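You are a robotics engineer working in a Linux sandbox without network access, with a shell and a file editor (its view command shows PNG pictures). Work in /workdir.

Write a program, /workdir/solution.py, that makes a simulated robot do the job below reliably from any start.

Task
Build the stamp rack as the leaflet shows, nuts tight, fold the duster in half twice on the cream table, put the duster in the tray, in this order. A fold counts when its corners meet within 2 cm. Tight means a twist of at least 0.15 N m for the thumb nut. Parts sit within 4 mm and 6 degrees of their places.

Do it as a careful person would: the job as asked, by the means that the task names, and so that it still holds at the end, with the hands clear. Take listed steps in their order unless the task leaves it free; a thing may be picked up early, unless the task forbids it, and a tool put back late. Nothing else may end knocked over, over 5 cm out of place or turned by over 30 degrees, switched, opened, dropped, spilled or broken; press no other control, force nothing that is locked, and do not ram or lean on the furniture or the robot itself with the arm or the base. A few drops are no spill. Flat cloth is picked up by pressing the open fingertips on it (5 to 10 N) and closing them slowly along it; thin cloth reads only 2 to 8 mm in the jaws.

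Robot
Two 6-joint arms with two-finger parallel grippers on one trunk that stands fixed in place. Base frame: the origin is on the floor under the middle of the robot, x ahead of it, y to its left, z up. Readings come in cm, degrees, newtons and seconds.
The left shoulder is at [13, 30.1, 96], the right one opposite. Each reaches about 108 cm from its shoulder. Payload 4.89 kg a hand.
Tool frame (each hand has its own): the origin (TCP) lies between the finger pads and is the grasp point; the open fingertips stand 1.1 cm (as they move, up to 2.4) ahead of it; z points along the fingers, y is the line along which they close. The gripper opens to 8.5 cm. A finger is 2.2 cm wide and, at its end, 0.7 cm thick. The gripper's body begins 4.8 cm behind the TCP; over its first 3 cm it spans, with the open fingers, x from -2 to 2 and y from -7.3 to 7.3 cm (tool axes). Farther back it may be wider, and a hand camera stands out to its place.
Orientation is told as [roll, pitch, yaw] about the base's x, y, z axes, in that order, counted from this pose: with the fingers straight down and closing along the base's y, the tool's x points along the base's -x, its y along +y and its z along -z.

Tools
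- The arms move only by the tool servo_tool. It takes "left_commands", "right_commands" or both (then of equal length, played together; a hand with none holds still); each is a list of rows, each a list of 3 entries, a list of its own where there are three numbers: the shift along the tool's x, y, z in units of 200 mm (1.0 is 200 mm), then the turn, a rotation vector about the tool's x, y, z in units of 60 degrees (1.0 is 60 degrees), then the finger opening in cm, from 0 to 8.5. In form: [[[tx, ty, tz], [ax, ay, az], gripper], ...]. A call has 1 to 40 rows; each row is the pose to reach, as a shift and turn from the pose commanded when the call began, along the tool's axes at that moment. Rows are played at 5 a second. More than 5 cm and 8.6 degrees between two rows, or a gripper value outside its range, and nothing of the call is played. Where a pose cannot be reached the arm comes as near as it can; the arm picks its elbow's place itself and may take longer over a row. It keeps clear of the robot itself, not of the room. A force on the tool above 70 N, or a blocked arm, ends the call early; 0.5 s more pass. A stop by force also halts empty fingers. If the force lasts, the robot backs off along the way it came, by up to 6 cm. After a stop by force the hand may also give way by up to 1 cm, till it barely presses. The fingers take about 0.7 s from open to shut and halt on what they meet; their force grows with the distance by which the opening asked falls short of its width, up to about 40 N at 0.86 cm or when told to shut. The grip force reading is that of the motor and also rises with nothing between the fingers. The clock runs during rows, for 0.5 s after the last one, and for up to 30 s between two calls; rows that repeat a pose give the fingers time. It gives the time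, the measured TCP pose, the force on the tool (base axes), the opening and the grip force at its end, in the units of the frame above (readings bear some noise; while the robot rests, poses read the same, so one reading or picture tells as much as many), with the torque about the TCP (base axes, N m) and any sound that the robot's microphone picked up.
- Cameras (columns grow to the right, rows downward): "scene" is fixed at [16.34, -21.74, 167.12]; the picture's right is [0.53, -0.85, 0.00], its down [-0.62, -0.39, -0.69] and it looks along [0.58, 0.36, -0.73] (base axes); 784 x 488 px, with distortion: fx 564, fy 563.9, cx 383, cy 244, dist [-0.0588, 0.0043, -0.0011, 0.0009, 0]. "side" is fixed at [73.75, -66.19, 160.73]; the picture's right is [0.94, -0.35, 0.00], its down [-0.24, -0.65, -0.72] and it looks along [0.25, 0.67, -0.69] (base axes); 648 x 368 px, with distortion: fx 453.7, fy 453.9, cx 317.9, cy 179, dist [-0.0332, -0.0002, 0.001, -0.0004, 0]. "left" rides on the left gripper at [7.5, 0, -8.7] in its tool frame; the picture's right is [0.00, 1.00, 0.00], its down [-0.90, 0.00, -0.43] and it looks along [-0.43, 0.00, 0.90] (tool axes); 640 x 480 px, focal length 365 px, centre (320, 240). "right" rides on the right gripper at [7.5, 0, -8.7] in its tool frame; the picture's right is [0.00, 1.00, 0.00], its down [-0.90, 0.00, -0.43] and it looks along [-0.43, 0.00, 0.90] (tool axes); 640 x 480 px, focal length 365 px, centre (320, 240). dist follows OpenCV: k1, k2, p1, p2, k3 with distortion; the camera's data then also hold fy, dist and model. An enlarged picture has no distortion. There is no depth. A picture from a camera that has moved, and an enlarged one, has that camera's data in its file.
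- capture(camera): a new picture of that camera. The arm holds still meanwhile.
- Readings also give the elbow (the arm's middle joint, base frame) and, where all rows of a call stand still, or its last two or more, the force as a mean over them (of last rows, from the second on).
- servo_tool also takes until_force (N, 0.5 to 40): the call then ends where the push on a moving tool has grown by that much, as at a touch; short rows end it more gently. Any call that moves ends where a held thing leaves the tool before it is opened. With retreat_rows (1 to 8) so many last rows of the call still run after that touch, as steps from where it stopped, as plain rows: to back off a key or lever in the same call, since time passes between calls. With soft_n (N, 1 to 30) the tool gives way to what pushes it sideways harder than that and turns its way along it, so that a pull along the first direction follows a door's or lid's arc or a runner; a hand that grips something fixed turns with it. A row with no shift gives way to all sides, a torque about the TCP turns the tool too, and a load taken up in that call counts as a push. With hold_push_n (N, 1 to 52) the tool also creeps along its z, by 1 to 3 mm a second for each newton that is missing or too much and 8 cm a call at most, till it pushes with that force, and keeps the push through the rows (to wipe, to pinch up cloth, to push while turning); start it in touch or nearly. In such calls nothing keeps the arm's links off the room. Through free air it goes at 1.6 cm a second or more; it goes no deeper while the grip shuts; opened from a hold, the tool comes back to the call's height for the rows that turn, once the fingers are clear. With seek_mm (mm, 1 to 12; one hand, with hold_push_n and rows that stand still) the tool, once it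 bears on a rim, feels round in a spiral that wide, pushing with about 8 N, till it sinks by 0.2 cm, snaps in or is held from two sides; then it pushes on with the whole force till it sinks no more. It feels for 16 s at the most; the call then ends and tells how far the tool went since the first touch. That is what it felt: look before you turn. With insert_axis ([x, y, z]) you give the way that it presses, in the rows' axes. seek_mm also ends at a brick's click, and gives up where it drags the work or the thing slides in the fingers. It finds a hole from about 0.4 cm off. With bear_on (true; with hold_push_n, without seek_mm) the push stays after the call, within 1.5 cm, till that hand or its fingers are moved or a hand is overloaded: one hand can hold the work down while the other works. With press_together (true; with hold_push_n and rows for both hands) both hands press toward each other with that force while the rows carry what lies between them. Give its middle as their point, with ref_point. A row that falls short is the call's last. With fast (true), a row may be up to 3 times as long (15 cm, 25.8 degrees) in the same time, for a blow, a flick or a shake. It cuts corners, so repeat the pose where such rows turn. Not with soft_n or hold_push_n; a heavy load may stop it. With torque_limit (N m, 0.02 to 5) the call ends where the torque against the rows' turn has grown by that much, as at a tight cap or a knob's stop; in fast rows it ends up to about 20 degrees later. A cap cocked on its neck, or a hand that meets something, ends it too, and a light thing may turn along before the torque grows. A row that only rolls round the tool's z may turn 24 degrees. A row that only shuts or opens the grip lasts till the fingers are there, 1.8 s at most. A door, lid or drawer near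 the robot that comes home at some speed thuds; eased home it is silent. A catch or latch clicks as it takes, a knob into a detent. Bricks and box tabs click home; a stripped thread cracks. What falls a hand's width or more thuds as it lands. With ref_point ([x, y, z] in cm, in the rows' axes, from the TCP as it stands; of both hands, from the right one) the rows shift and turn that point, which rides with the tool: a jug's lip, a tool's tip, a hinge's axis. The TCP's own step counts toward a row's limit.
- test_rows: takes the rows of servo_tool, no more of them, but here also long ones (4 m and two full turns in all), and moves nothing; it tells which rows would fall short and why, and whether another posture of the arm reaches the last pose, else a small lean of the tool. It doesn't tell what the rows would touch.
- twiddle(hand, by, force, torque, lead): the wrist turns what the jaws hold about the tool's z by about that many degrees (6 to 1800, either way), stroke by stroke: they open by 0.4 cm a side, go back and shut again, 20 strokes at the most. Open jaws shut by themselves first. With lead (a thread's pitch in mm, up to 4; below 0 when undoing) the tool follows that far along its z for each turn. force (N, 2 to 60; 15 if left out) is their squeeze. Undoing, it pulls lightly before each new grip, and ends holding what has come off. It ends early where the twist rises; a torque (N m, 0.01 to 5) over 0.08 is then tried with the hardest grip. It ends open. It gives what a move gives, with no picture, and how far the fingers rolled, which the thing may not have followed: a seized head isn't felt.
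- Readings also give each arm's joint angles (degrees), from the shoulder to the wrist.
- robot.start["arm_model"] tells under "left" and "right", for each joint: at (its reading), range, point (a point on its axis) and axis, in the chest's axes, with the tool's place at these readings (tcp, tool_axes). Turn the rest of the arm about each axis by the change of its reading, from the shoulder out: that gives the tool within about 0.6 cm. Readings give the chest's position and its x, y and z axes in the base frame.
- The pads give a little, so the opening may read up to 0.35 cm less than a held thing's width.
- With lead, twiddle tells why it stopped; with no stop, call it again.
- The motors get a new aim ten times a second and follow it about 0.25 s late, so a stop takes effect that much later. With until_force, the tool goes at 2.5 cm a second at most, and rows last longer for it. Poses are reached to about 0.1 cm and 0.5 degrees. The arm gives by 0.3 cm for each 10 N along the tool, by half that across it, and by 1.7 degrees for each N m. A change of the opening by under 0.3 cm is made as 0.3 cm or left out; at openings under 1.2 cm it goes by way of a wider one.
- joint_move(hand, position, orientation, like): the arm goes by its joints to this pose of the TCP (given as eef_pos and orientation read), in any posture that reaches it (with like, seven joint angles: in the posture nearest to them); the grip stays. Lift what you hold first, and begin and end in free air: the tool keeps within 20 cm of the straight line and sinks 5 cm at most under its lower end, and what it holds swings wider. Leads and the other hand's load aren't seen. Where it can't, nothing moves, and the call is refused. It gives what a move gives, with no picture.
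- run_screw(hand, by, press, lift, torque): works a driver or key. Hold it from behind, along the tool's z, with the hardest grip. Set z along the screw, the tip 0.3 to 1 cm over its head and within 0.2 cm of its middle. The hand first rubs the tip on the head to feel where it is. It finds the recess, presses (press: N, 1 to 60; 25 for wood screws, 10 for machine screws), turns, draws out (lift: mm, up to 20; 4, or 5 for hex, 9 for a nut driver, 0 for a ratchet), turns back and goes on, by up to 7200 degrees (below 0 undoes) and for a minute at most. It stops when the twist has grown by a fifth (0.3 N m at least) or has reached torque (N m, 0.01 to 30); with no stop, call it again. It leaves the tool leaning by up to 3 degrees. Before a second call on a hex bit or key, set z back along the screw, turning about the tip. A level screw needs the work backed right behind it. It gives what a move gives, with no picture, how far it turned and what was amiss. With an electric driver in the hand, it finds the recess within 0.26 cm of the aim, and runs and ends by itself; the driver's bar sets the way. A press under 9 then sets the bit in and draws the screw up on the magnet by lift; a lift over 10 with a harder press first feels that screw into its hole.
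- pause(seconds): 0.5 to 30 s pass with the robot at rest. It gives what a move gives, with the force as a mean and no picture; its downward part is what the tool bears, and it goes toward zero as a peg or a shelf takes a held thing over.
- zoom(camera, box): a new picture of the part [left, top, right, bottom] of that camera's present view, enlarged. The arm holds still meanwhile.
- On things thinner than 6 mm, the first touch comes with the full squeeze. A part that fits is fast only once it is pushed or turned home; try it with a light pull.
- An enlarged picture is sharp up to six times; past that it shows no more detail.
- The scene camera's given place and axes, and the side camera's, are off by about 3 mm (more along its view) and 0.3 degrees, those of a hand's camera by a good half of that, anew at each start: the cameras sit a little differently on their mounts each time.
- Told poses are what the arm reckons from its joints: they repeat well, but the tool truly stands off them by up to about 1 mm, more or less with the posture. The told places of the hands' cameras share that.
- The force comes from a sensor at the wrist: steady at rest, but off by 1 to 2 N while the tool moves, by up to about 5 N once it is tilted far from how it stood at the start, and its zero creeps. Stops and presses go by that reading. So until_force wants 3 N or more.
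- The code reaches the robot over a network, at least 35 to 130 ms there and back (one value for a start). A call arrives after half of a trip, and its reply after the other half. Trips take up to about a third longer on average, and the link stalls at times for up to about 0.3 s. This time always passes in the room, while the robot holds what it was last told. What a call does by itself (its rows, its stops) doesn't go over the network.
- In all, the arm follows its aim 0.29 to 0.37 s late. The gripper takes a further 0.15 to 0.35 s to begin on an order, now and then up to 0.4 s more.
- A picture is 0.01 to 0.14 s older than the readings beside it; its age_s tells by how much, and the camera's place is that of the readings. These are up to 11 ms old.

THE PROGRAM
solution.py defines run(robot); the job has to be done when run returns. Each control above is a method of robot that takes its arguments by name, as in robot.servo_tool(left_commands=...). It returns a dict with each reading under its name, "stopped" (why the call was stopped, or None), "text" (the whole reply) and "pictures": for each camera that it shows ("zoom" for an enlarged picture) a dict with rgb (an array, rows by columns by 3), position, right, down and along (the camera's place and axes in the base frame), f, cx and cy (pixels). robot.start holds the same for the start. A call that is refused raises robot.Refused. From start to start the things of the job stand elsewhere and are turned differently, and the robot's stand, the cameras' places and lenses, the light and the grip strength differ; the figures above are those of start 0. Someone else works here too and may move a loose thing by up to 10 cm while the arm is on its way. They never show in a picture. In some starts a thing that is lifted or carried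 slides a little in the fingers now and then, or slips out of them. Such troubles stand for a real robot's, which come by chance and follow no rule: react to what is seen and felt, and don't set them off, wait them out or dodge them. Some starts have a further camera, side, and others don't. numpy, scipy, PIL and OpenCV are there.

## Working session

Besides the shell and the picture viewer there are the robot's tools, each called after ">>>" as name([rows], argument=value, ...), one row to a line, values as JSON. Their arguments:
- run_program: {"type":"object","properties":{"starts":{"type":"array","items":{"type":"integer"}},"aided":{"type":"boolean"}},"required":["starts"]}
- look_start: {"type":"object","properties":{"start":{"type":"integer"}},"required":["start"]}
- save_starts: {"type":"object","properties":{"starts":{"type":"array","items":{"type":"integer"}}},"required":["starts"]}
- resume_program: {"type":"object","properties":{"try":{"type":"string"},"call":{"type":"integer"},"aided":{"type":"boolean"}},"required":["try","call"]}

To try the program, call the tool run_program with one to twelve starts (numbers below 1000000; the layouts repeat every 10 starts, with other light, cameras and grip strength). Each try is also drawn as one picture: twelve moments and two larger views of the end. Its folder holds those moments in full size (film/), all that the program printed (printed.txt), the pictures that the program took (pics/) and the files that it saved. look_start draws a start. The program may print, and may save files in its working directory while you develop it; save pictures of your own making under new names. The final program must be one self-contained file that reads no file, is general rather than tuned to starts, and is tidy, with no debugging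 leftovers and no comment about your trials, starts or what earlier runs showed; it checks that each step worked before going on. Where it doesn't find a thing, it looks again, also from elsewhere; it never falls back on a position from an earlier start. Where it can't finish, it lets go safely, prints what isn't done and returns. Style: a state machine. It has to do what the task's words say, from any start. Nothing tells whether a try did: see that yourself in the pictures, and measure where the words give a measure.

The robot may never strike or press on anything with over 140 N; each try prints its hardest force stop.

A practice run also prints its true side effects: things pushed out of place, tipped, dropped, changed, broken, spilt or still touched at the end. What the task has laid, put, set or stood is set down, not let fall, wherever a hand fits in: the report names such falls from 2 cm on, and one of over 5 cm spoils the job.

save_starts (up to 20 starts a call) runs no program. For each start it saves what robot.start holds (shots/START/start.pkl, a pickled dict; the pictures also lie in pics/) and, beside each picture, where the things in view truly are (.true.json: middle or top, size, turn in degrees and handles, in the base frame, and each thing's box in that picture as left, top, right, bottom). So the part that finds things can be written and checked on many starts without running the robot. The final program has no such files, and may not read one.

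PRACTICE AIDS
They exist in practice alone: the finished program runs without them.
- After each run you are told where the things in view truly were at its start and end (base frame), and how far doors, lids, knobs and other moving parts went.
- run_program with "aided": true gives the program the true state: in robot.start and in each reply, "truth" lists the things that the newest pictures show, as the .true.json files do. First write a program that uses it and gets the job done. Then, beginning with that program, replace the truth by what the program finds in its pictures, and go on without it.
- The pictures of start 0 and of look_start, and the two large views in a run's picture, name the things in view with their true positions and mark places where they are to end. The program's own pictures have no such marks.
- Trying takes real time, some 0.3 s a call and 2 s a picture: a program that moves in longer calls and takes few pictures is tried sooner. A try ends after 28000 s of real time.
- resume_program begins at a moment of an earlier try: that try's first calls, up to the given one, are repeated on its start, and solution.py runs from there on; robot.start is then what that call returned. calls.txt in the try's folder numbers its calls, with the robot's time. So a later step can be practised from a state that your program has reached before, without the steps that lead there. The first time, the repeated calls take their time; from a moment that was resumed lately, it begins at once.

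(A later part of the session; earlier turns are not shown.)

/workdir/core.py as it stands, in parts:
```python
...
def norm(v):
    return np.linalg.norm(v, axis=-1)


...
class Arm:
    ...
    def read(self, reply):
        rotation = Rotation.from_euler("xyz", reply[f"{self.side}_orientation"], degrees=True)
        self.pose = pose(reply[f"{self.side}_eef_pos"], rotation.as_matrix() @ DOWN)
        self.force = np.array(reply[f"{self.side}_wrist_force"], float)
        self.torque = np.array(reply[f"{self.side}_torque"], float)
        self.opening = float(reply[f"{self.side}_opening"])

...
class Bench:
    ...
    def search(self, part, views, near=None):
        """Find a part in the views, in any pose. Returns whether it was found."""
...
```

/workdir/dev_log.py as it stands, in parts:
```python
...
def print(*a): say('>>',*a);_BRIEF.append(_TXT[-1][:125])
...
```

```bash
cd /workdir && cat src/80_cloth.py && tail -42 runs/064_start203/log.txt | cut -c1-220
```

```text
# ---------------------------------------------------------------- handling cloth

LONG, SHORT = 35.4, 24.3
# The opening with which the fingers begin a pinch, and the most that they read when shut on nothing.
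GATHER, EMPTY = 5.0, 0.06


class Pinch(namedtuple("Pinch", "mark offset inward spins")):
    """Where and how to pinch up cloth.

    mark: a tip of the outline; offset: from there to the middle between the open fingertips; inward: the direction
    toward the rest of the cloth; spins: the yaws that the hand may take, counted from that direction.
    """

    @property
    def point(self):
        return self.mark + self.offset

    @property
    def scoops(self):
        """Whether the outer finger pushes the cloth's edge up against the inner one, which stays where it is."""
        return self.spins == ACROSS

    def drift(self, closing):
        """How the hand moves while the fingers close by so much."""
        return self.inward * closing / 2 * self.scoops


def thickness(layers):
    """The least that the jaws read on so many layers of the duster."""
    return 0.085 + 0.065 * layers


def tip_pinch(tip, inset=3.2):
    return Pinch(tip.point, inset * tip.inward, tip.inward, (0, 180))


def corner_pinch(tip):
    return Pinch(tip.point, 0.5 * tip.inward, tip.inward, ACROSS)


def tips_at(point, yaw=0.0, lean=0.0, toward=0.0):
    """Like hand_pose, with the shut fingertips at the point."""
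    return hand_pose(point, yaw, lean, toward) @ pose(-Z * fingertip(0))


class ClothHandler:
    """Finds, grips, shakes and lays down the duster with both hands."""

    def __init__(self, rig, bench):
        self.rig, self.bench = rig, bench
        self.left, self.right = self.arms = rig.left, rig.right
        self.tray = Part("tray", "blue")
        self.front = None
        # For each hand that holds the duster, its yaw while the duster hangs between the two.
        self.holding = {}

    @property
    def lane(self):
        """The right and left end of the free stretch of table between the tray and the board."""
        left = self.bench.board.cloud[:, 1].min()
        return max(left - 46, -999 if self.tray.pose is None else self.tray.cloud[:, 1].max()), left

    @property
    def span(self):
        """The distance between the fingertips of the two hands."""
        return norm(self.left.tip - self.right.tip)

    def side(self, arm):
        return 1 if arm is self.left else -1

    def other(self, arm):
        return self.right if arm is self.left else self.left

    def travel(self, goals, opening):
        """Take empty hands to their poses, over the rack's height; an idle hand gets out of the way."""
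        ways, rightmost = {}, min([self.lane[0], *(goal[1, 3] - 15 for goal in goals.values())])
        for arm in filter(lambda arm: arm not in self.holding, self.arms):
            y = self.lane[1] + 8 if arm is self.left else rightmost - 20
            goal = goals.get(arm, hand_pose((self.front - 1, y, TABLE + 24)))
            height = max(min(arm.aim[2, 3], goal[2, 3]), TABLE + 18)
            ends = [shifted(end, Z * max(height - end[2, 3], 0)) for end in (arm.aim, goal)]
            far = norm((goal[:3, 3] - arm.aim[:3, 3])[:2]) > 6
            ways[arm] = [arm.drawn_in(frame) for frame in (ends if far else [arm.aim, goal]) + [goal]]
        self.rig.follow(self.rig.together(ways, 4.5, opening, rest=1))

    def carry(self, ways, step=3.0, rest=1):
        """Take the hands through their poses and check that they still hold the duster."""
        try:
            self.rig.follow(self.rig.together(ways, step, rest=rest))
        finally:
            self.note("carry", *[f"{arm.side} {arm.opening} {arm.force}" for arm in self.holding], "")  #DEV
            self.check_hold()

    def check_hold(self):
        held = {arm: yaw for arm, yaw in self.holding.items() if arm.opening > EMPTY}
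        if len(held) < len(self.holding):
            self.holding = held
            raise Setback("the duster is not in the fingers")

    def check_layers(self, arm, count):
        if arm.opening < thickness(count):
            raise Setback("not all of the duster's corners are in the fingers")

    def outline(self, view, z=TABLE + 0.2):
        rack = [part for part in self.bench.known() if part.colour in ("walnut", "red")]
        try:  #DEV
            outline = None; outline = Outline(view, "red", z, rack)  #DEV
        finally:  #DEV
            self.draw(view, outline)  #DEV
        return Outline(view, "red", z, rack)

    def look_down(self, arm, x, y, height):
        """A picture from above a place, which is so far beyond the table's front edge."""
        self.travel({arm: hand_pose((self.front + x, y, TABLE + height))}, WIDE)
        return self.rig.look(arm)

    def find_front(self):
        """Measure where the table's front edge is."""
        self.front, y = self.bench.limits[0][0], np.mean(self.lane)
        self.front = table_edge(self.look_down(self.left, 6, y, 30), (self.front, y))
        self.note("front", self.front)  #DEV

    def find_tray(self):
        """Look for the tray to the right of the lane, from several places if need be."""
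        for y in self.bench.board.middle[1] - np.array([70, 84, 56]):
            with suppress(Setback):
                return self.update_tray(self.look_down(self.right, 16, y, 44), level((self.front + 20, y, TABLE)), 0.4)
        raise Setback("the tray is nowhere to be found")

    def update_tray(self, view, guess, share):
        """Find the tray in a view that shows at least some share of it. Returns how far it is from the guess."""
        frame, shown = find_square(view, "blue", TRAY_SIDE, shifted(guess, TRAY_RIM * Z), 20)
        self.note("tray", frame[:3, 3], bearing(frame[:3, 0]), shown); self.draw(view, None)  #DEV
        if shown < share:
            raise Setback("the tray is not in sight")
        self.tray.pose = shifted(frame, -TRAY_RIM * Z)
        self.bench.fixtures = [self.tray]
        return norm(apply(self.tray.pose, self.tray.shape.hull) - apply(guess, self.tray.shape.hull)).max()

    def pinch_pose(self, arm, pinch):
        """The cost and the pose of the hand that makes a pinch most easily, or None."""
        pressing = [pinch.inward] if pinch.scoops else [cross(Z, pinch.inward), cross(pinch.inward, Z)]
        if min(pinch.point[0] + GATHER / 2 * finger[0] for finger in pressing) < self.front + 0.5:
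            return None
        planner, space, options, inward = Planner(self.bench, arm), Space(self.bench), [], bearing(pinch.inward)
        for spin, slant in itertools.product(pinch.spins, (0, 12, -12, 24, -24, 36, -36)):
            frame = hand_pose(pinch.point, inward + spin, 1.3 * pinch.scoops, inward) @ pose(0, turn(Y * slant))
            frame = frame @ pose((0.75 * np.sign(slant), 0, -fingertip(GATHER)))
            way = [shifted(frame, by) for by in (0.6 * Z, 0.6 * Z + pinch.drift(GATHER), 7 * Z)]
            strains = [planner.strain(at) for at in way]
            if None not in strains and all(space.admits_hand(arm, at, GATHER, 0.5) for at in way):
                options.append((max(strains) + abs(slant) / 2, frame))
        return min(options, key=lambda option: option[0], default=None)

    def can_make(self, pinches):
        return bool(pinches) and all(self.pinch_pose(arm, pinch) for arm, pinch in pinches.items())

    def pinch_poses(self, pinches):
        if not self.can_make(pinches):
            raise Setback("the hand cannot get at the duster there")
        return {arm: self.pinch_pose(arm, pinch)[1] for arm, pinch in pinches.items()}

    def pinch(self, pinches):
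        """Press the open fingertips on the cloth and close them slowly along it."""
        frames = self.pinch_poses(pinches)
        self.carry({arm: [shifted(frame, 1.5 * Z)] for arm, frame in frames.items()}, 2.5, 0)
        self.rig.play(self.rig.together({arm: [shifted(frame, -0.2 * Z)] for arm, frame in frames.items()}, 0.45),
                      until_force=6)
        self.note("touch", *[f"{arm.side} {arm.force} {arm.torque} {arm.position - frames[arm][:3, 3]} {lean_and_yaw(arm.pose)[0]}" for arm in pinches])  #DEV
        for _ in range(4):
            tracks = {}
            for arm, pinch in pinches.items():
                first = min(arm.opening, GATHER)
                gaps = [first] * 5 + list(np.linspace(first, 1.3 * (first > 1.3), 10)) + [0.0] * 6
                tracks[arm] = [(shifted(arm.aim, pinch.drift(first - gap))
                                @ pose(Z * (fingertip(first) - fingertip(gap))), order)
                               for gap, order in zip(gaps, gaps[1:] + [0.0])]
            if not self.rig.play(tracks, hold_push_n=8):
                break
        self.note("pinched", *[f"{arm.side} {arm.opening} {arm.force} {arm.position} {norm(lean_and_yaw(arm.aim)[0]):.0f}" for arm in pinches])  #DEV
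        for arm, pinch in pinches.items():
            spin = wrap(lean_and_yaw(arm.aim)[1] - bearing(pinch.inward))
            self.holding[arm] = spin if pinch.scoops else spin - 90 * self.side(arm)
        self.carry({arm: [shifted(arm.aim, 2.0 * Z + 0.6 * pinch.inward)] for arm, pinch in pinches.items()}, 1.0)

    def hover(self, pinches, within):
        """Go over the pinches. Returns them as set right by a look from close by."""
        height = max(7.0, *(norm(pinch.offset) - 3 for pinch in pinches.values()))
        self.travel({arm: shifted(frame, height * Z) for arm, frame in self.pinch_poses(pinches).items()}, GATHER)
        return {arm: pinch._replace(mark=self.outline(self.rig.look(arm)).tip_near(pinch.mark, within).point)
                for arm, pinch in pinches.items()}

    def clamp(self, arm, y, yaw):
        """Grip the layers that stick out over the table's front edge, with one finger under them.

        The hand points as nearly straight ahead as the arm's length allows. Returns that bearing.
        """
        for toward in range(0, 40, 5):
            shut = tips_at((self.front - 0.2 - toward / 55, y, TABLE + 0.1), yaw + toward, 55, toward)
            if arm.reaches(shut, 1.5):
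                break
        ahead, gaps = heading(toward), (7, 6, 5, 4, 3, 2, 1.2, 0, 0, 0)
        frames = [shifted(shut @ pose(Z * (fingertip(0) - fingertip(gap))), gap * (0.25 * ahead + 0.12 * Z))
                  for gap in gaps]
        self.rig.move(arm, [shifted(shut, (-10, -14, 8))], 4.5, gaps[0])
        self.carry({arm: [shifted(frames[0], -7 * ahead - 0.5 * Z), frames[0]]})
        self.draw(self.rig.look(arm), None)  #DEV
        self.rig.play({arm: zip(frames, gaps[1:] + (0,))})
        self.rig.set_grip(arm, 0.0)
        self.note("clamped", toward, arm.opening, arm.force); self.draw(self.rig.look(arm), None)  #DEV
        self.holding[arm] = yaw
        return toward

    def catch(self, arm, bite):
        """Grip the duster that hangs from the other hand, so far above its lowest tip. Returns whether that worked."""
        top = self.other(arm).tip
        tip, views = at_height(top, TABLE + 37), []
        toward = arm.outward(tip) + 8 * self.side(arm)
        for yaw in (toward, toward - 15, toward + 15):
            eye = at_height(tip - 24 * heading(yaw), max(tip[2] - 2, TABLE + 14))
            self.travel({arm: hand_pose(eye, yaw, 65, yaw) @ pose(-CAMERA)}, WIDE)
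            self.check_hold()
            views.append(self.rig.look(arm))
            self.draw(views[-1], None)  #DEV
            tip = lowest_point(views[1:] or views, "red", tip)
        way = [hand_pose(tip + bite * Z - back * heading(toward), toward, 80, toward) for back in (9.0, 1.1 - bite / 3)]
        free = all(arm.reaches(frame) and Space(self.bench).admits_hand(arm, frame, WIDE, 0.5) for frame in way)
        if not free or norm((tip - top)[:2]) > 12.5:
            return False
        self.carry({arm: way}, 2.5, 2)
        self.rig.set_grip(arm, 0.0)
        self.note("caught", arm.opening, self.span)  #DEV
        if arm.opening <= EMPTY:
            self.rig.move(arm, way[:1], grip=WIDE)
            return False
        self.holding[arm] = -90 * self.side(arm)
        return True

    def let_go(self, *arms):
        """Open these hands, or all that hold the duster, and draw them back."""
        arms = arms or list(self.holding)
        self.holding = {arm: yaw for arm, yaw in self.holding.items() if arm not in arms}
        self.watch(arms)  #DEV
        self.rig.play({arm: [(arm.aim, gap) for gap in (1.3, 1.5, 2.9, 4.4, 5.8, 5.8)] for arm in arms})
        self.watch(arms)  #DEV
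        self.carry({arm: [arm.drawn_in(arm.aim @ pose(-6 * Z))] for arm in arms}, 2.0, 0)

    def slip_off(self, arm, opening, *shifts):
        """Open a hand a little and draw it off the cloth's edge."""
        del self.holding[arm]
        self.rig.set_grip(arm, opening)
        self.carry({arm: [arm.drawn_in(shifted(arm.aim, shift)) for shift in shifts]}, 1.5, 0)

    def reaching(self, arm, point, yaw=None, spare=1.0, least=0):
        """The pose with the shut fingertips at a point, leant outward as little as the arm's length allows."""
        yaw = self.holding[arm] if yaw is None else yaw
        for lean, twist in itertools.product(range(least, 80, 5), (0, 15, -15)):
            frame = tips_at(point, yaw + twist, lean, arm.outward(point))
            if arm.reaches(frame, spare):
                break
        return frame

    def shake(self, arm):
        """Swing a hand to and fro, so that folds fall out of what hangs from it."""
        shifts = (7, 7, -7, -7) * 3 + (0,) * 4
        self.rig.play({arm: [(shifted(arm.aim, shift * Y), 0.0) for shift in shifts]}, fast=True)

    def abreast(self, x, height, span, skew=0.0, lean=0):
        """The poses of both hands side by side over the lane, so far beyond the table's front edge.

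        The right hand is ahead by the skew; the lean keeps the left gripper's body back from the rack.
        """
        middle = np.array([self.front + x, min(np.mean(self.lane), self.lane[1] - span / 2 - 3), TABLE + height])
        return {self.left: self.reaching(self.left, middle + span / 2 * Y, least=lean),
                self.right: self.reaching(self.right, middle - span / 2 * Y + skew * X)}

    def carry_both(self, stages, step=3.0, rest=1):
        self.carry({arm: [stage[arm] for stage in stages] for arm in self.arms}, step, rest)

    def stretch(self, height, widest):
        """Lift the duster between both hands and draw it just taut. Returns the hands' distance."""
        raised = {arm: arm.drawn_in(shifted(arm.aim, Z * max(TABLE + 10 - arm.tip[2], 0))) for arm in self.arms}
        self.carry_both([raised, self.abreast(15, height, max(self.span - 2.5, 21))], 4.0)
        apart = {arm: [frame] for arm, frame in self.abreast(15, height, widest).items()}
        self.rig.play(self.rig.together(apart, 0.25), until_force=4)
        self.check_hold()
        pull = max(self.right.force[1] - self.left.force[1], 0) / 2
        span = self.span - min(pull / 6, 1.5)
        self.note("taut", self.span, pull, span)  #DEV
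        self.carry_both([self.abreast(15, height, span - 0.6)], rest=0)
        return span

    def draw_on(self, span, farthest, skew=0.0):
        """Draw what hangs between the hands over the table's front edge, which wipes it smooth, and lay it down.

        The hands go so many cm beyond the edge, or as far as the rack and the tray leave room for them.
        """
        space, ends = Space(self.bench), [farthest, *np.arange(farthest - 0.5, 15, -0.5)]
        for last, low, lean in itertools.product(ends, (1.2, 2.8), (0, 10, 20)):
            if all(space.admits_hand(arm, shifted(frame, up * Z), GATHER + 0.8, 0.7) for up in (0, 3, 6)
                   for arm, frame in self.abreast(last, low, span, skew, lean).items()):
                break
        else:
            raise Setback("there is no room to lay the duster down")
        self.note("last", last, low, lean)  #DEV
        way = (-11, self.left.tip[2] - TABLE - 1), (-11, 13), (-5.5, 7)
        self.carry_both([self.abreast(x, height, span) for x, height in way], 3.5, 0)
        self.carry_both([self.abreast(x, height, span, skew, lean) for x, height in ((last - 5, 4), (last, low))], 2.0)

    def step_aside(self, arm):
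        """Take an empty hand away from the other one; before the table's edge it passes low, under the other arm."""
        back, rise = arm.aim @ pose(-6 * Z), 14
        if back[0, 3] < self.front - 3:
            back[2, 3], rise = TABLE + 5, 0
        aside = shifted(back, (0, (25 - rise / 2) * self.side(arm), rise))
        self.rig.glide(arm, [arm.drawn_in(back), arm.drawn_in(aside)])

    def set_down(self):
        """Lift whatever the hands hold, lay it on the lane well clear of the table's edge, and let go."""
        if len(self.holding) > 1:
            self.let_go(self.right)
        for arm in (self.right, self.left):
            if arm not in self.holding and self.span < 30:
                self.step_aside(arm)
        self.travel({}, WIDE)
        for arm in list(self.holding):
            way = [(self.front + x, np.mean(self.lane), TABLE + z) for x, z in ((14, 44), (16, 20), (24, 3))]
            raised = at_height(arm.tip, max(arm.tip[2], TABLE + 12))
            self.carry({arm: [self.reaching(arm, point) for point in [raised, *way]]})
            self.let_go()

    def note(self, *a): pass  #DEV
    def draw(self, *a): pass  #DEV
    def probe(self, *a): pass  #DEV
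    def watch(self, *a): pass  #DEV
[570 969s] carry left 0.24 [ 0.3 -0.4  0.2] right 0.24 [1.3 0.4 0.5] 
[570 969s] last 8.60 1.20 0
[571 973s] carry left 0.24 [ 0.3 -0.2  1.1] right 0.24 [0.7 0.2 0.3] 
[572 975s] carry left 0.24 [-0.1 -0.9  0.6] right 0.24 [0.5 0.3 0.4] 
[573 976s] carry left 0.24 [-0.4 -0.8  0.8] right 0.24 [0.3 0.3 0.3] 
[575 980s] carry left 0.24 [ 0.2 -1.   1.4] 
[577 984s] #110 area 419 35.9x12.5 ([[61.4, 34.2, 74.1], [62.3, -1.0, 74.3], [62.9, -1.5, 74.1], [62.8, 34.3, 72.5]], 0.49)
[577 984s] >> strip 419 35.9x12.5 [ 0.8  2.1 35.2 35.3 35.7 35.8]
[577 984s] ends [-1.22 -2.11] [35.85]
[577 984s] == fold_twice
[579 991s] carry left 0.24 [-0.3 -0.2  1.5] 
[580 991s] #111 - ([[61.4, 34.3, 74.1], [62.3, -1.0, 74.3], [62.9, -1.5, 74.1], [62.8, 34.3, 72.5]], 0.49)
[582 995s] clamped 0 0.28 [7.4 0.5 4.9]
[583 995s] #112 - ([[61.2, 34.1, 76.0], [62.2, -0.8, 74.3], [62.9, -1.3, 74.1], [63.9, 34.1, 74.1]], 0.49)
[585 1002s] carry left 0.24 [-0.5 -0.1  0.9] right 0.28 [1.4 0.1 0. ] 
[586 1004s] carry left 0.24 [-0.6  0.1  1. ] right 0.28 [ 1.4 -0.7  0.2] 
[587 1004s] #113 - ([[62.4, -0.4, 77.3], [62.0, -1.2, 74.3], [62.6, -1.7, 74.1], [65.1, -1.1, 75.5]], 0.26)
[589 1011s] carry left 0.24 [ 0.5 -0.4  1.8] 
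[591 1014s] carry 
[593 1019s] #114 area 221 17.9x13.0 ([[61.9, -1.4, 74.2], [62.0, -1.3, 74.1], [62.6, -1.8, 74.1], [64.3, -1.2, 76.5]], 0.26)
[593 1019s] >> packet 221 17.9x13.0 [0.2 0.8 0.8 3.  3.3 3.3]
[593 1019s] == stow
[595 1022s] tray [ 85.14 -17.38  76.  ] 12.00 0.96
[595 1022s] #115 - ([[61.9, -1.4, 74.2], [62.0, -1.3, 74.1], [62.6, -1.8, 74.1], [64.3, -1.2, 76.5]], 0.26)
[597 1028s] carry 
[598 1028s] #116 - ([[61.9, -1.4, 74.2], [62.0, -1.3, 74.1], [62.6, -1.8, 74.1], [64.3, -1.2, 76.5]], 0.26)
[600 1032s] clamped 0 0.38 [ 2.8 -0.8 11.1]
[601 1032s] #117 - ([[61.5, -1.4, 76.0], [61.8, -1.4, 75.7], [62.3, -1.7, 75.3], [61.4, -1.1, 76.2]], 0.26)
[602 1036s] carry right 0.38 [ 0.6 -0.4 -0.2] 
[603 1039s] carry right 0.38 [ 0.6 -0.2  0.2] 
[604 1039s] tray [ 85.49 -16.85  76.  ] 12.00 0.43
[604 1039s] #118 - ([[92.4, -7.8, 101.0], [92.4, -7.9, 100.9], [92.7, -8.1, 100.1], [92.3, -7.6, 101.3]], 0.12)
[605 1045s] carry right 0.38 [0.3 0.3 0.1] 
[606 1045s] #119 - ([[84.8, -24.9, 78.1], [84.8, -25.0, 78.0], [85.3, -25.2, 77.4], [84.6, -24.7, 78.4]], 0.25)
[608 1048s] carry 
[610 1052s] tray [ 85.32 -17.51  76.  ] 9.00 0.55
[610 1052s] #120 - ([[83.7, -25.6, 74.8], [83.8, -25.7, 74.6], [84.0, -25.7, 74.5], [84.3, -25.3, 76.6]], 0.26)
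[610 1052s] #121 area 212 17.6x12.7 ([[83.7, -25.6, 74.8], [83.8, -25.7, 74.6], [84.0, -25.7, 74.5], [84.3, -25.3, 76.6]], 0.26)
[610 1052s] >> tray 212 17.6x12.7 [0.2 0.2 0.4 1.9 2.1 2.2]
[610 1052s] == stand_clear
[611 1055s] >> The job is done.
[611 1055s] >> END real 1758 pics 157
```

```bash
cd /workdir && for s in 198 201; do grep -E "\] (stroke|tight) " runs/064_start$s/log.txt | awk '$5>2000 || /tight/ || $5<20' | cut -c1-110; done
```

```text
[167 271s] stroke nut 2004 [91.54 45.14 87.72] [-0.5 -0.6  0.6] 0.04 False
[169 277s] stroke nut 2050 [91.51 45.15 87.73] [-0.6 -1.3  0.5] 0.03 False
[170 282s] stroke nut 2174 [91.47 45.13 87.69] [-0.2 -0.6  0.3] -0.09 True
[174 288s] tight nut -19 0.48 [-0.4 -0.2  6.9] 0.14
[175 289s] tight nut -24 0.45 [-0.4 -0.2  7. ] 0.19
[176 290s] tight nut -29 0.43 [ 0.5 -0.9  6.3] 0.25
[177 291s] tight nut -34 0.38 [-1.  -2.3  6.5] 0.24
[178 292s] tight nut -39 0.32 [-0.5 -2.3  6.3] 0.21
[179 293s] tight nut -44 0.25 [-0.3 -2.3  7.1] 0.15
[180 294s] tight nut -49 0.16 [ 0.  -0.9  7.7] 0.05
[181 295s] tight nut -54 0.11 [-0.9 -2.9  7. ] 0.09
[182 296s] stroke nut 2177 [91.45 45.04 87.45] [0.6 0.  0.2] -0.03 True
[186 303s] tight nut -45 0.54 [-0.3 -0.9  6.5] 0.10
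[187 304s] tight nut -50 0.46 [-0.6 -0.2  7. ] 0.03
[188 305s] tight nut -55 0.39 [-1.3 -0.1  7.5] -0.01
[189 306s] tight nut -60 0.33 [ 0.1 -0.8  6.2] 0.16
[190 307s] tight nut -64 0.26 [-1.  -0.2  6.8] 0.26
[250 435s] stroke nut 2050 [91.2  62.72 87.8 ] [0.4 1.7 0.3] 0.07 False
[251 439s] stroke nut 2169 [91.22 62.67 87.76] [0.  0.1 0.1] -0.14 True
[255 445s] tight nut -26 0.56 [ 0.  -0.9  8.3] 0.14
[256 446s] tight nut -31 0.52 [ 0.6 -0.7  8.2] 0.17
[257 448s] tight nut -36 0.51 [ 0.6 -1.2  8.3] 0.22
[258 449s] tight nut -41 0.48 [ 0.7 -1.2  6.3] 0.26
[259 450s] tight nut -46 0.40 [ 0.2 -1.1  6.4] 0.19
[260 451s] tight nut -51 0.34 [0.1 0.5 7.3] 0.15
[261 452s] tight nut -56 0.27 [0.9 0.6 7.7] 0.06
[262 453s] tight nut -61 0.19 [0.  1.1 6.5] 0.00
[263 454s] tight nut -66 0.14 [ 0.1 -0.8  6.6] 0.11
[264 455s] stroke nut 2171 [91.25 62.68 87.49] [ 0.1 -0.2  0.2] -0.06 True
[268 462s] tight nut -44 0.45 [-0.7 -0.9  6.3] 0.16
[269 463s] tight nut -49 0.38 [ 0.2 -1.7  7.3] 0.15
[270 464s] tight nut -54 0.30 [ 0.  -1.5  5.9] 0.12
[271 465s] tight nut -60 0.23 [-0.7 -1.3  7. ] 0.05
[272 466s] tight nut -65 0.15 [-0.3 -1.2  6.6] 0.06
[273 467s] tight nut -70 0.11 [-0.8 -0.6  6.9] 0.20
[274 469s] stroke nut 2205 [91.3  62.68 87.44] [-0.7  0.5  1.4] -0.05 True
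[278 476s] tight nut -44 0.52 [-1.1 -0.5  7.8] 0.16
[279 477s] tight nut -49 0.46 [-1.2 -0.5  6.5] 0.17
[280 478s] tight nut -55 0.40 [-0.3 -0.1  5.7] 0.16
[281 480s] tight nut -59 0.34 [-1.5 -0.6  7.5] 0.13
[282 481s] tight nut -65 0.26 [-0.3 -0.4  6.9] 0.07
[283 482s] tight nut -70 0.19 [-0.8 -0.2  6.5] 0.02
[284 483s] tight nut -74 0.13 [-0.4 -1.2  6.3] 0.18
[306 509s] stroke nut 7 [91.36 62.7  87.47] [-0.4 -0.7  1.4] -0.11 True
[310 515s] tight nut -17 0.48 [-0.6 -0.6  7. ] 0.25
[311 516s] tight nut -22 0.41 [ 0.4 -0.2  8.1] 0.20
[312 517s] tight nut -27 0.32 [ 0.5 -1.4  5.5] 0.13
[313 518s] tight nut -32 0.27 [-0.3 -1.4  6.2] 0.09
[314 519s] tight nut -37 0.18 [-1.2 -1.1  6.8] 0.00
[315 520s] tight nut -42 0.11 [-0.5 -0.3  8. ] 0.02
[316 521s] stroke nut 8 [91.37 62.68 87.47] [-0.2 -0.1  0.3] -0.10 True
[320 528s] tight nut -44 0.48 [-1.1 -0.6  7.7] 0.16
[321 529s] tight nut -49 0.41 [ 0.  -1.   7.1] 0.24
[192 328s] stroke nut 2009 [93.89 36.15 87.73] [ 0.5 -1.1  0.5] 0.02 False
[194 334s] stroke nut 2050 [93.88 36.18 87.73] [-0.3  0.4 -0.3] 0.02 False
[195 338s] stroke nut 2177 [93.79 36.11 87.71] [ 0.1 -0.2  0.1] -0.05 True
[199 345s] tight nut -18 0.48 [-0.7  1.   7.5] 0.14
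[200 346s] tight nut -22 0.46 [-1.2 -0.1  7.8] 0.18
[201 348s] tight nut -27 0.44 [-0.7 -0.6  7.9] 0.23
[202 349s] tight nut -32 0.38 [-1.3  0.9  7.9] 0.22
[203 350s] tight nut -37 0.32 [-0.7  0.3  6.6] 0.20
[204 351s] tight nut -43 0.23 [-0.6  0.   6. ] 0.14
[205 352s] tight nut -48 0.19 [-0.5  0.3  6.5] 0.08
[206 354s] tight nut -53 0.12 [-1.1  0.3  4.8] 0.04
[207 355s] stroke nut 2181 [93.83 36.12 87.45] [0.  1.1 0. ] -0.12 True
[211 362s] tight nut -44 0.51 [-1.2  0.9  7.3] 0.11
[212 363s] tight nut -49 0.43 [-0.6  0.4  7.9] 0.08
[213 364s] tight nut -54 0.36 [ 0.  -0.3  6.3] 0.04
[214 366s] tight nut -59 0.31 [0.5 0.5 6.7] 0.15
[215 367s] tight nut -64 0.26 [-0.4  0.9  6. ] 0.23
[216 368s] tight nut -69 0.18 [-0.4  0.5  6.7] 0.19
[217 369s] tight nut -74 0.13 [-0.3  1.1  5.7] 0.15
[218 371s] stroke nut 2199 [93.82 36.06 87.39] [-0.9  0.8  1.1] -0.05 True
[222 378s] tight nut -44 0.46 [-0.3  1.2  7.9] 0.15
[223 379s] tight nut -49 0.40 [-0.8  1.2  5.8] 0.13
[224 380s] tight nut -54 0.33 [-0.4  1.6  7.5] 0.05
[225 381s] tight nut -59 0.23 [-0.3  0.8  6.5] 0.07
[226 382s] tight nut -64 0.18 [-0.4  0.7  6.4] 0.21
[267 481s] stroke nut 2050 [93.84 53.77 87.68] [-0.6  0.9  1.1] 0.03 False
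[268 486s] stroke nut 2162 [93.84 53.69 87.65] [-0.4  0.6 -0.3] -0.12 True
[272 493s] tight nut -14 0.51 [-0.2 -1.4  6.8] 0.06
[273 494s] tight nut -19 0.47 [-0.4  0.8  6.6] 0.11
[274 496s] tight nut -24 0.45 [-0.5  0.5  8.1] 0.15
[275 497s] tight nut -29 0.43 [-0.3  0.2  7. ] 0.21
[276 498s] tight nut -34 0.39 [-1.2  0.   7.5] 0.16
[277 499s] tight nut -39 0.35 [-0.8  0.6  7.8] 0.16
[278 501s] tight nut -44 0.25 [-0.4  0.7  6. ] 0.11
[279 502s] tight nut -49 0.21 [-0.6  0.2  6.5] 0.08
[280 503s] tight nut -54 0.13 [-0.5  1.9  6.8] -0.01
[281 504s] stroke nut 2167 [93.87 53.8  87.44] [-0.3  0.7  0.1] -0.24 True
[285 511s] tight nut -44 0.53 [-0.6  0.3  5.8] 0.18
[286 512s] tight nut -49 0.46 [-0.9 -0.5  7.1] 0.10
[287 514s] tight nut -54 0.37 [-0.6  0.2  8.1] 0.06
[288 515s] tight nut -59 0.32 [-0.3 -0.4  6.4] 0.10
[289 516s] tight nut -64 0.29 [-0.6  0.3  6.5] 0.27
```

```bash
cd /workdir && export PYTHONPATH=$PYTHONPATH:/workdir && python3 cs.py -4 064_203:110,111,112,113,114,116,117,119,120 && echo ok
```

```text
ok
```

View /workdir/tmp/a.png

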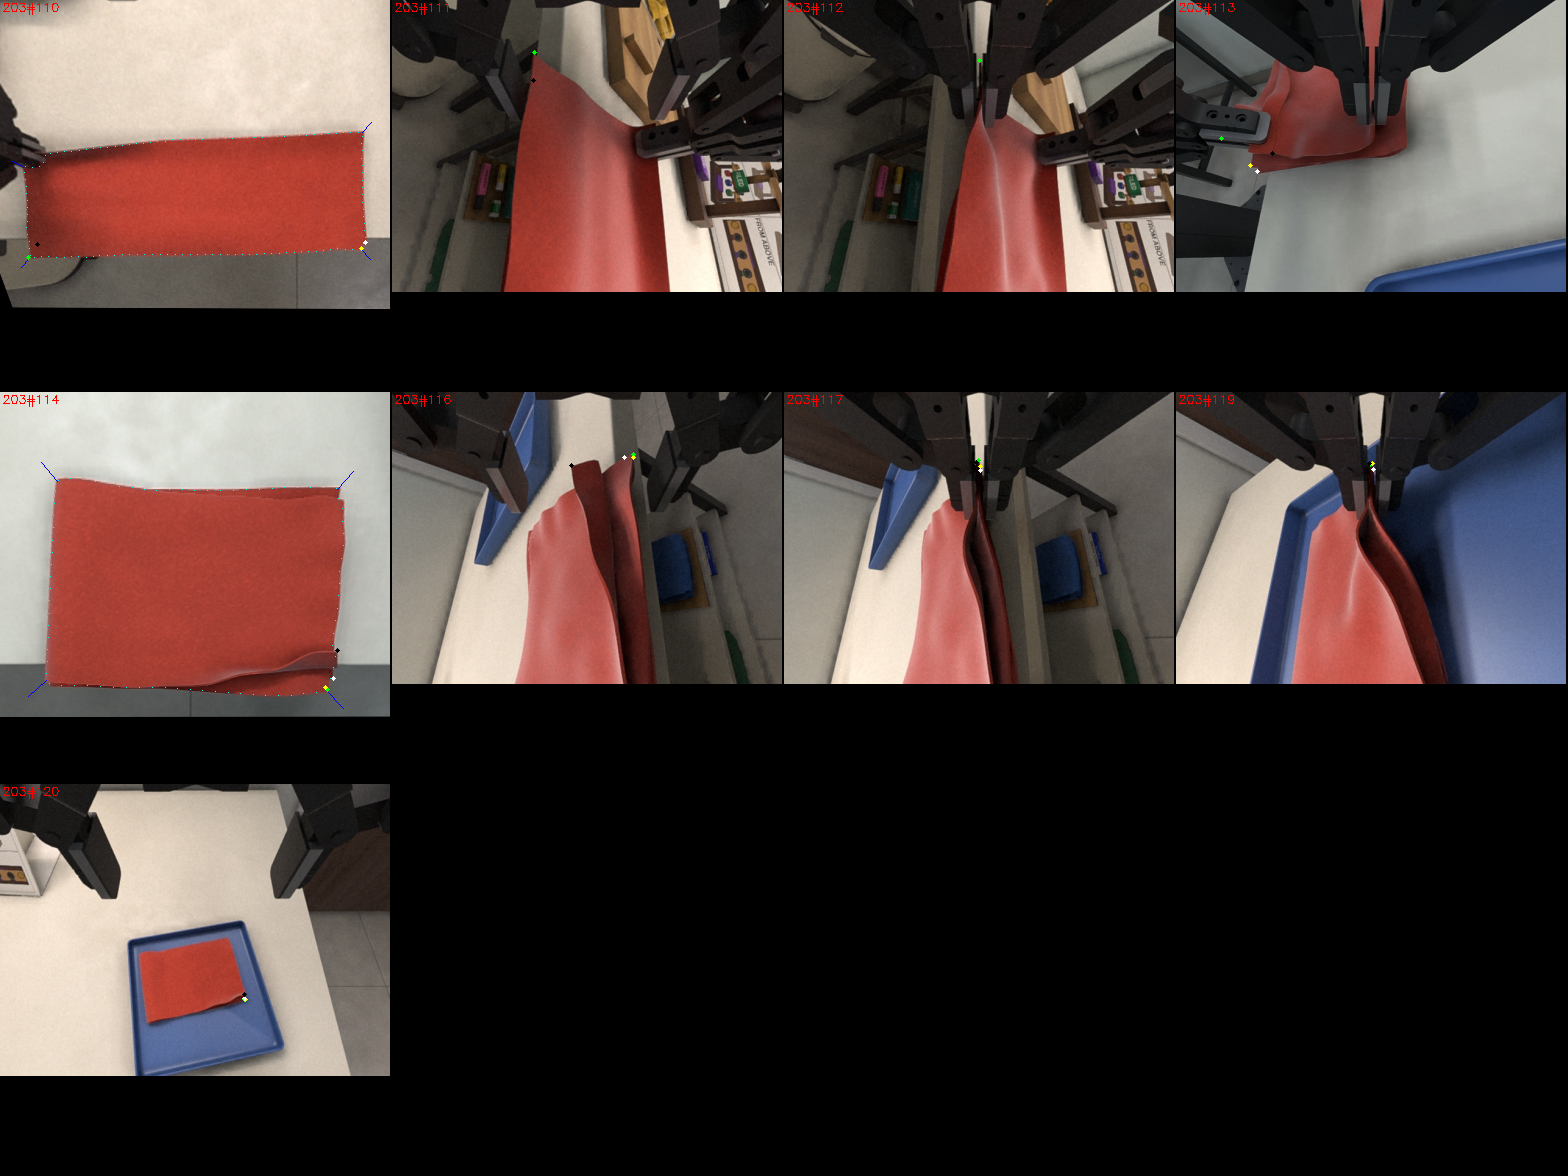

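```bash
cd /workdir && cat > tmp/dr.py <<'EOF'
import glob,re,ast,numpy as np,sys
rows=[]
for f in sorted(glob.glob('runs/0[4-9]*/log.txt')):
    if int(f[5:8])<int(sys.argv[1]): continue
    L=open(f).read().splitlines()
    fr=[float(l.split()[-1]) for l in L if re.search(r'\] front ',l)]
    if not fr: continue
    front=58.5 if fr[0]<61 else 63.5
    for i,l in enumerate(L):
        if '>> strip' in l:
            m=re.search(r'\((\[\[.*\]\]),',L[i-1])
            if not m: continue
            c=np.array(ast.literal_eval(m.group(1)))
            o=np.argsort(-c[:,1]);lf=c[o[:2]];lf=lf[np.argsort(-lf[:,2])];rt=c[o[2:]];rt=rt[np.argsort(-rt[:,2])]
            rest=L[i+1:i+45];nx=[k for k,x in enumerate(rest) if 'inspect_duster' in x];rest=rest[:nx[0]] if nx else rest
            cl=[x for x in rest if 'clamped' in x];pk=[x for x in rest if '>> packet' in x];tr=[x for x in rest if '>> tray' in x]
            g=lambda x: float(re.findall(r'[\d.]+',x[0].split('[')[-1])[-1]) if x else np.nan
            sm=any('smoothed' in x for x in L[i-30:i])
            if cl: rows.append((front-lf[0,0],lf[0,2]-74,front-lf[1,0],lf[1,2]-74,np.hypot(front-lf[1,0],lf[1,2]-74.1),front-rt[0,0],front-rt[1,0],rt[1,2]-74,float(cl[0].split()[4]),g(pk),g(tr),f[5:17],sm,fr[0]-front))
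rows.sort(key=lambda r:r[3])
print('topx topz lowx lowz len | rtop rlow rlowz| open packet tray')
for r in rows: print(' '.join(f'{v:4.1f}' for v in r[:8]),f'{r[8]:.2f}',*r[9:13],f'{r[13]:.1f}')
EOF
python3 tmp/dr.py 47
```

```text
topx topz lowx lowz len | rtop rlow rlowz| open packet tray
 0.3  0.1  1.5 -2.7  3.2  1.1  0.4  0.1 0.43 4.6 5.6 047_start164 False 0.0
 0.5  0.8  1.0 -2.6  2.9 -0.3  1.6 -1.3 0.36 5.2 nan 047_start160 True 0.0
 0.5  0.6  0.1 -2.6  2.7 -0.3  0.9  0.1 0.32 nan nan 047_start170 True -0.1
 0.4  0.6  1.3 -2.4  2.8  0.1  1.1 -0.9 0.48 4.1 nan 047_start162 True -0.1
 2.1  0.1  0.7 -1.5  1.7  1.2  0.6  0.1 0.28 3.3 2.2 064_start203 True -0.1
 0.4  0.9  0.6 -1.4  1.6  1.1  0.1  0.1 0.36 2.2 2.6 047_start167 True -0.0
 1.9 -0.1  0.5 -1.4  1.6  0.1  0.7  0.0 0.35 2.7 1.9 050_start177 False 0.0
 0.2  0.5  2.4 -1.2  2.7 -0.3 -0.1  0.1 0.48 3.6 nan 047_start162 True -0.1
 2.0 -0.2  0.9 -1.2  1.6  1.2  0.7  0.0 0.63 1.5 1.5 050_start174 True 0.0
 1.9 -0.4  1.2 -1.2  1.8  1.0  0.8  0.0 0.29 3.8 1.9 050_start176 True -0.0
 1.8 -0.3  1.2 -1.0  1.6  0.9  1.0  0.0 0.29 1.7 1.4 050_start180 True -0.0
 1.9  0.1  0.8 -1.0  1.4  1.1  0.7  0.0 0.80 1.4 1.4 064_start194 True 0.0
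 1.8 -0.2  0.8 -0.7  1.1  1.0  0.4  0.0 0.44 2.0 1.9 047_start165 False -0.0
 1.9 -0.6  1.7 -0.7  1.9  1.2  0.6  0.1 0.27 1.3 1.1 047_start168 True 0.0
 2.1  0.1  1.1 -0.7  1.4  1.5  0.9  0.1 0.28 0.8 0.9 050_start172 True -0.2
 2.1  0.4  1.5 -0.7  1.7  1.1  0.9  0.1 0.29 0.9 0.8 050_start180 True -0.0
 1.8 -0.6  1.4 -0.7  1.6  1.4  0.6  0.2 0.27 1.1 0.6 064_start195 True -0.1
 1.8 -0.1  1.0 -0.7  1.3  0.9  0.8  0.1 0.53 1.5 1.5 064_start196 True 0.0
 1.8 -0.2  1.0 -0.7  1.3  1.1  0.5  0.1 0.28 1.3 1.1 064_start199 True 0.0
 1.9 -0.6  1.6 -0.6  1.7  1.0  0.2  0.1 0.29 1.7 1.2 047_start163 True -0.1
 1.3 -0.4  1.8 -0.6  1.9  1.1  0.7  0.0 0.36 1.6 1.0 050_start173 True 0.1
 1.4 -0.5  2.0 -0.6  2.1  1.1  0.2  0.1 0.30 2.1 1.5 050_start178 True -0.0
 1.1 -0.1  1.9 -0.6  2.0  1.4  0.6 -0.3 0.92 nan nan 064_start200 False -0.1
 1.2 -0.3  1.9 -0.5  2.0  0.0 -0.1  0.1 0.24 nan nan 047_start171 True 0.0
 2.0  0.5  1.2 -0.5  1.3  1.3  0.6  0.9 0.40 1.9 1.1 050_start172 False -0.2
 1.3 -0.5  1.8 -0.5  1.9  1.2  0.8  0.0 0.29 1.1 0.9 050_start181 True 0.1
 1.9 -0.3  1.2 -0.5  1.3  0.7  0.2  0.1 0.29 1.3 1.2 064_start197 True 0.1
 1.4 -0.5  1.8 -0.5  1.9  1.3  0.6  0.1 0.30 1.4 0.9 064_start198 True 0.0
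 0.8 -0.3  1.6 -0.4  1.7  0.2  0.2  0.1 0.32 1.6 1.3 047_start169 False 0.1
 1.7 -0.1  1.2 -0.4  1.3  1.2  0.6  0.0 0.23 1.6 1.8 050_start174 True 0.0
 1.8  0.0  1.1 -0.4  1.2  1.0  0.4  0.0 0.47 1.3 nan 050_start181 True 0.1
 1.2 -0.4  1.8 -0.4  1.9  1.1  0.3  0.1 0.26 1.2 0.7 064_start201 True 0.1
 1.1 -0.2  1.8 -0.3  1.8  1.2  0.4 -0.1 0.29 1.3 0.9 047_start161 False -0.0
 1.8 -0.3  1.3 -0.3  1.4  1.2  0.1  0.6 0.25 1.2 0.8 050_start175 False 0.0
 1.2 -0.2  1.2 -0.3  1.3  1.2  0.4  0.2 0.24 2.0 nan 050_start179 True -0.0
 0.6  0.0  1.4 -0.2  1.4  0.0  0.7  0.0 0.37 2.2 2.1 047_start162 True -0.1
 0.9  0.1  2.0 -0.1  2.0  1.0  0.4  0.0 0.44 1.1 1.0 047_start170 True -0.1
 1.9  0.5  1.4 -0.1  1.4  0.9  0.5  0.2 0.53 1.4 1.5 050_start177 True 0.0
 2.1  0.1  0.6 -0.1  0.6  0.0 -1.1  0.1 0.22 1.7 8.1 050_start178 False -0.0
 0.5  0.1  1.6  0.0  1.6  0.8  0.6 -0.6 0.24 2.3 1.8 047_start160 False 0.0
 0.1  0.3  0.2  0.1  0.2  0.4  0.4  0.1 0.27 2.8 nan 047_start164 True 0.0
 0.2  0.2  0.7  0.1  0.7  0.7  0.3  0.1 0.27 nan nan 047_start171 False 0.0
 2.0  0.4  1.5  0.1  1.5  1.3  0.9 -0.4 0.29 1.6 0.8 050_start176 True -0.0
 1.6  0.3  0.7  0.1  0.7  0.8  0.8 -0.2 0.27 1.7 0.9 050_start179 True -0.0
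 1.7  1.2  1.0  0.1  1.0  0.9  0.2  0.3 0.27 1.1 1.2 064_start200 False -0.1
 1.4  0.2  1.9  0.1  1.9  0.8  0.5  0.2 0.27 0.9 1.0 064_start202 False 0.0
 0.7  0.2  2.0  0.2  2.0  1.4  0.5  0.8 0.32 1.5 0.9 047_start166 False -0.2
```

```bash
cd /workdir && cat > tmp/dr.py <<'EOF'
import glob,re,ast,numpy as np,sys
rows=[]
def corners(l):
    m=re.search(r'\((\[\[.*\]\]),',l)
    return m and np.array(ast.literal_eval(m.group(1)))
for f in sorted(glob.glob('runs/0[4-9]*/log.txt')):
    if int(f[5:8])<int(sys.argv[1]): continue
    L=open(f).read().splitlines()
    fr=[float(l.split()[-1]) for l in L if re.search(r'\] front ',l)]
    if not fr: continue
    front=58.5 if fr[0]<61 else 63.5
    for i,l in enumerate(L):
        if '>> strip' in l:
            c=corners(L[i-1])
            if c is None: continue
            j=max(k for k in range(i) if '== fold_once' in L[k])
            v=max(k for k in range(j) if '>> view' in L[k] or '>> smoothed' in L[k]); o=corners(L[v-1])
            v0=max(k for k in range(j) if '>> view' in L[k]); o0=corners(L[v0-1])
            lift=max(k for k in range(i) if '== lift_duster' in L[k]); n=sum('== spread' in x for x in L[lift:i])
            ix=np.argsort(-o[:,1]);lf=ix[:2][np.argsort(o[ix[:2],0])];rt=ix[2:][np.argsort(o[ix[2:],0])]
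            rest=L[i+1:i+45];nx=[k for k,x in enumerate(rest) if 'inspect_duster' in x];rest=rest[:nx[0]] if nx else rest
            cl=[x for x in rest if 'clamped' in x];pk=[x for x in rest if '>> packet' in x];tr=[x for x in rest if '>> tray' in x]
            g=lambda x: float(re.findall(r'[\d.]+',x[0].split('[')[-1])[-1]) if x else np.nan
            if not cl: continue
            s=f"{f[5:8]}_{f[14:17]} n{n} {'S' if v!=v0 else '-'} | FL z {o0[lf[1],2]-74:3.1f}>{o[lf[1],2]-74:3.1f} len {np.linalg.norm(o[lf[0]]-o[lf[1]]):4.1f} NLz {o[lf[0],2]-74:3.1f} FR z {o0[rt[1],2]-74:3.1f}>{o[rt[1],2]-74:3.1f} |"+' '.join(f"({front-c[k,0]:4.1f},{c[k,2]-74:4.1f})" for k in (*lf,*rt))+f" | {cl[0].split()[4]} {g(pk)} {g(tr)}"
            rows.append((c[lf[1],2],s))
rows.sort()
for r in rows: print(r[1])
EOF
python3 tmp/dr.py 50
```

```text
064_203 n1 S | FL z 1.9>1.7 len 23.8 NLz 0.8 FR z 0.1>0.1 |( 2.1, 0.1) ( 0.7,-1.5) ( 1.2, 0.3) ( 0.6, 0.1) | 0.28 3.3 2.2
050_177 n1 - | FL z 1.5>1.5 len 19.3 NLz 0.1 FR z 0.9>0.9 |( 1.9,-0.1) ( 0.5,-1.4) ( 0.7, 0.0) ( 0.1, 0.1) | 0.35 2.7 1.9
050_174 n1 S | FL z 2.6>2.6 len 23.2 NLz 0.4 FR z 1.2>0.9 |( 2.0,-0.2) ( 0.9,-1.2) ( 1.2, 1.1) ( 0.7, 0.0) | 0.63 1.5 1.5
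050_176 n1 S | FL z 1.2>0.9 len 24.3 NLz 0.1 FR z 0.1>0.1 |( 1.9,-0.4) ( 1.2,-1.2) ( 1.0, 0.1) ( 0.8, 0.0) | 0.29 3.8 1.9
050_180 n1 S | FL z 2.1>0.7 len 24.4 NLz 0.6 FR z 0.1>0.1 |( 1.8,-0.3) ( 1.2,-1.0) ( 0.9, 0.4) ( 1.0, 0.0) | 0.29 1.7 1.4
064_194 n1 S | FL z 2.1>2.1 len 22.7 NLz 0.2 FR z 1.6>0.8 |( 1.9, 0.1) ( 0.8,-1.0) ( 1.1, 0.6) ( 0.7, 0.0) | 0.80 1.4 1.4
050_172 n1 S | FL z 0.4>0.3 len 24.5 NLz 0.6 FR z 0.5>0.4 |( 2.1, 0.1) ( 1.1,-0.7) ( 1.5, 0.4) ( 0.9, 0.1) | 0.28 0.8 0.9
050_180 n1 S | FL z 0.3>0.1 len 24.6 NLz 0.6 FR z 1.0>0.6 |( 2.1, 0.4) ( 1.5,-0.7) ( 1.1, 0.7) ( 0.9, 0.1) | 0.29 0.9 0.8
064_195 n1 S | FL z 0.3>0.2 len 24.4 NLz 0.1 FR z 0.4>0.3 |( 1.8,-0.6) ( 1.4,-0.7) ( 1.4, 0.3) ( 0.6, 0.2) | 0.27 1.1 0.6
064_196 n1 S | FL z 2.1>1.6 len 23.6 NLz 0.5 FR z 0.1>0.1 |( 1.8,-0.1) ( 1.0,-0.7) ( 0.9, 0.4) ( 0.8, 0.1) | 0.53 1.5 1.5
064_199 n1 S | FL z 2.1>1.5 len 24.1 NLz 0.1 FR z 0.1>0.1 |( 1.8,-0.2) ( 1.0,-0.7) ( 1.1, 0.5) ( 0.5, 0.1) | 0.28 1.3 1.1
050_172 n1 - | FL z 4.2>4.2 len 21.2 NLz 0.9 FR z 1.9>1.9 |( 2.0, 0.5) ( 1.2,-0.5) ( 1.3, 1.1) ( 0.6, 0.9) | 0.40 1.9 1.1
050_178 n1 S | FL z 0.4>0.4 len 24.3 NLz 0.1 FR z 0.1>0.1 |( 2.0,-0.6) ( 1.4,-0.5) ( 1.1, 0.1) ( 0.2, 0.1) | 0.30 2.1 1.5
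050_181 n1 S | FL z 0.3>0.3 len 24.7 NLz 0.1 FR z 1.4>0.9 |( 1.8,-0.5) ( 1.3,-0.5) ( 1.2, 0.2) ( 0.8, 0.0) | 0.29 1.1 0.9
064_197 n1 S | FL z 0.2>0.3 len 24.4 NLz 0.1 FR z 1.4>0.5 |( 1.9,-0.3) ( 1.2,-0.5) ( 0.7, 1.8) ( 0.2, 0.1) | 0.29 1.3 1.2
064_198 n1 S | FL z 0.6>0.4 len 24.2 NLz 0.1 FR z 0.1>0.1 |( 1.8,-0.5) ( 1.4,-0.5) ( 1.3, 0.1) ( 0.6, 0.1) | 0.30 1.4 0.9
050_173 n1 S | FL z 0.5>0.4 len 24.1 NLz 0.1 FR z 0.1>0.1 |( 1.8,-0.6) ( 1.3,-0.4) ( 1.1, 0.0) ( 0.7, 0.0) | 0.36 1.6 1.0
050_174 n1 S | FL z 0.5>0.5 len 24.4 NLz 0.6 FR z 1.5>1.0 |( 1.7,-0.1) ( 1.2,-0.4) ( 1.2, 0.1) ( 0.6, 0.0) | 0.23 1.6 1.8
050_181 n1 S | FL z 0.2>0.2 len 23.6 NLz 0.1 FR z 1.5>1.2 |( 1.8, 0.0) ( 1.1,-0.4) ( 1.0, 1.2) ( 0.4, 0.0) | 0.47 1.3 nan
064_201 n1 S | FL z 0.3>0.2 len 24.6 NLz 0.1 FR z 1.5>0.9 |( 1.8,-0.4) ( 1.2,-0.4) ( 1.1, 0.1) ( 0.3, 0.1) | 0.26 1.2 0.7
050_175 n1 - | FL z 2.1>2.1 len 19.2 NLz 0.1 FR z 2.0>2.0 |( 1.8,-0.3) ( 1.3,-0.3) ( 1.2, 0.8) ( 0.1, 0.6) | 0.25 1.2 0.8
050_179 n1 S | FL z 0.1>0.1 len 24.4 NLz 0.1 FR z 0.1>0.1 |( 1.2,-0.2) ( 1.2,-0.3) ( 1.2, 0.4) ( 0.4, 0.2) | 0.24 2.0 nan
050_177 n2 S | FL z 0.1>0.1 len 24.4 NLz 0.6 FR z 0.1>0.1 |( 1.9, 0.5) ( 1.4,-0.1) ( 0.9, 1.0) ( 0.5, 0.2) | 0.53 1.4 1.5
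050_178 n1 - | FL z 1.2>1.2 len 19.1 NLz 0.1 FR z 0.8>0.8 |( 2.1, 0.1) ( 0.6,-0.1) ( 0.0, 0.6) (-1.1, 0.1) | 0.22 1.7 8.1
064_200 n1 - | FL z 1.4>1.4 len 16.4 NLz 0.2 FR z 1.1>1.1 |( 1.9,-0.6) ( 1.1,-0.1) ( 1.4, 1.1) ( 0.6,-0.3) | 0.92 nan nan
050_176 n1 S | FL z 0.3>0.2 len 24.0 NLz 0.1 FR z 1.0>0.9 |( 2.0, 0.4) ( 1.5, 0.1) ( 1.3, 0.5) ( 0.9,-0.4) | 0.29 1.6 0.8
050_179 n1 S | FL z 0.2>0.1 len 22.8 NLz 0.2 FR z 1.1>1.1 |( 1.6, 0.3) ( 0.7, 0.1) ( 0.8, 1.3) ( 0.8,-0.2) | 0.27 1.7 0.9
064_200 n2 - | FL z 3.0>3.0 len 18.9 NLz 1.2 FR z 0.5>0.5 |( 1.7, 1.2) ( 1.0, 0.1) ( 0.9, 0.4) ( 0.2, 0.3) | 0.27 1.1 1.2
064_202 n1 - | FL z 1.4>1.4 len 18.6 NLz 0.2 FR z 3.0>3.0 |( 1.9, 0.1) ( 1.4, 0.2) ( 0.8, 1.5) ( 0.5, 0.2) | 0.27 0.9 1.0
```

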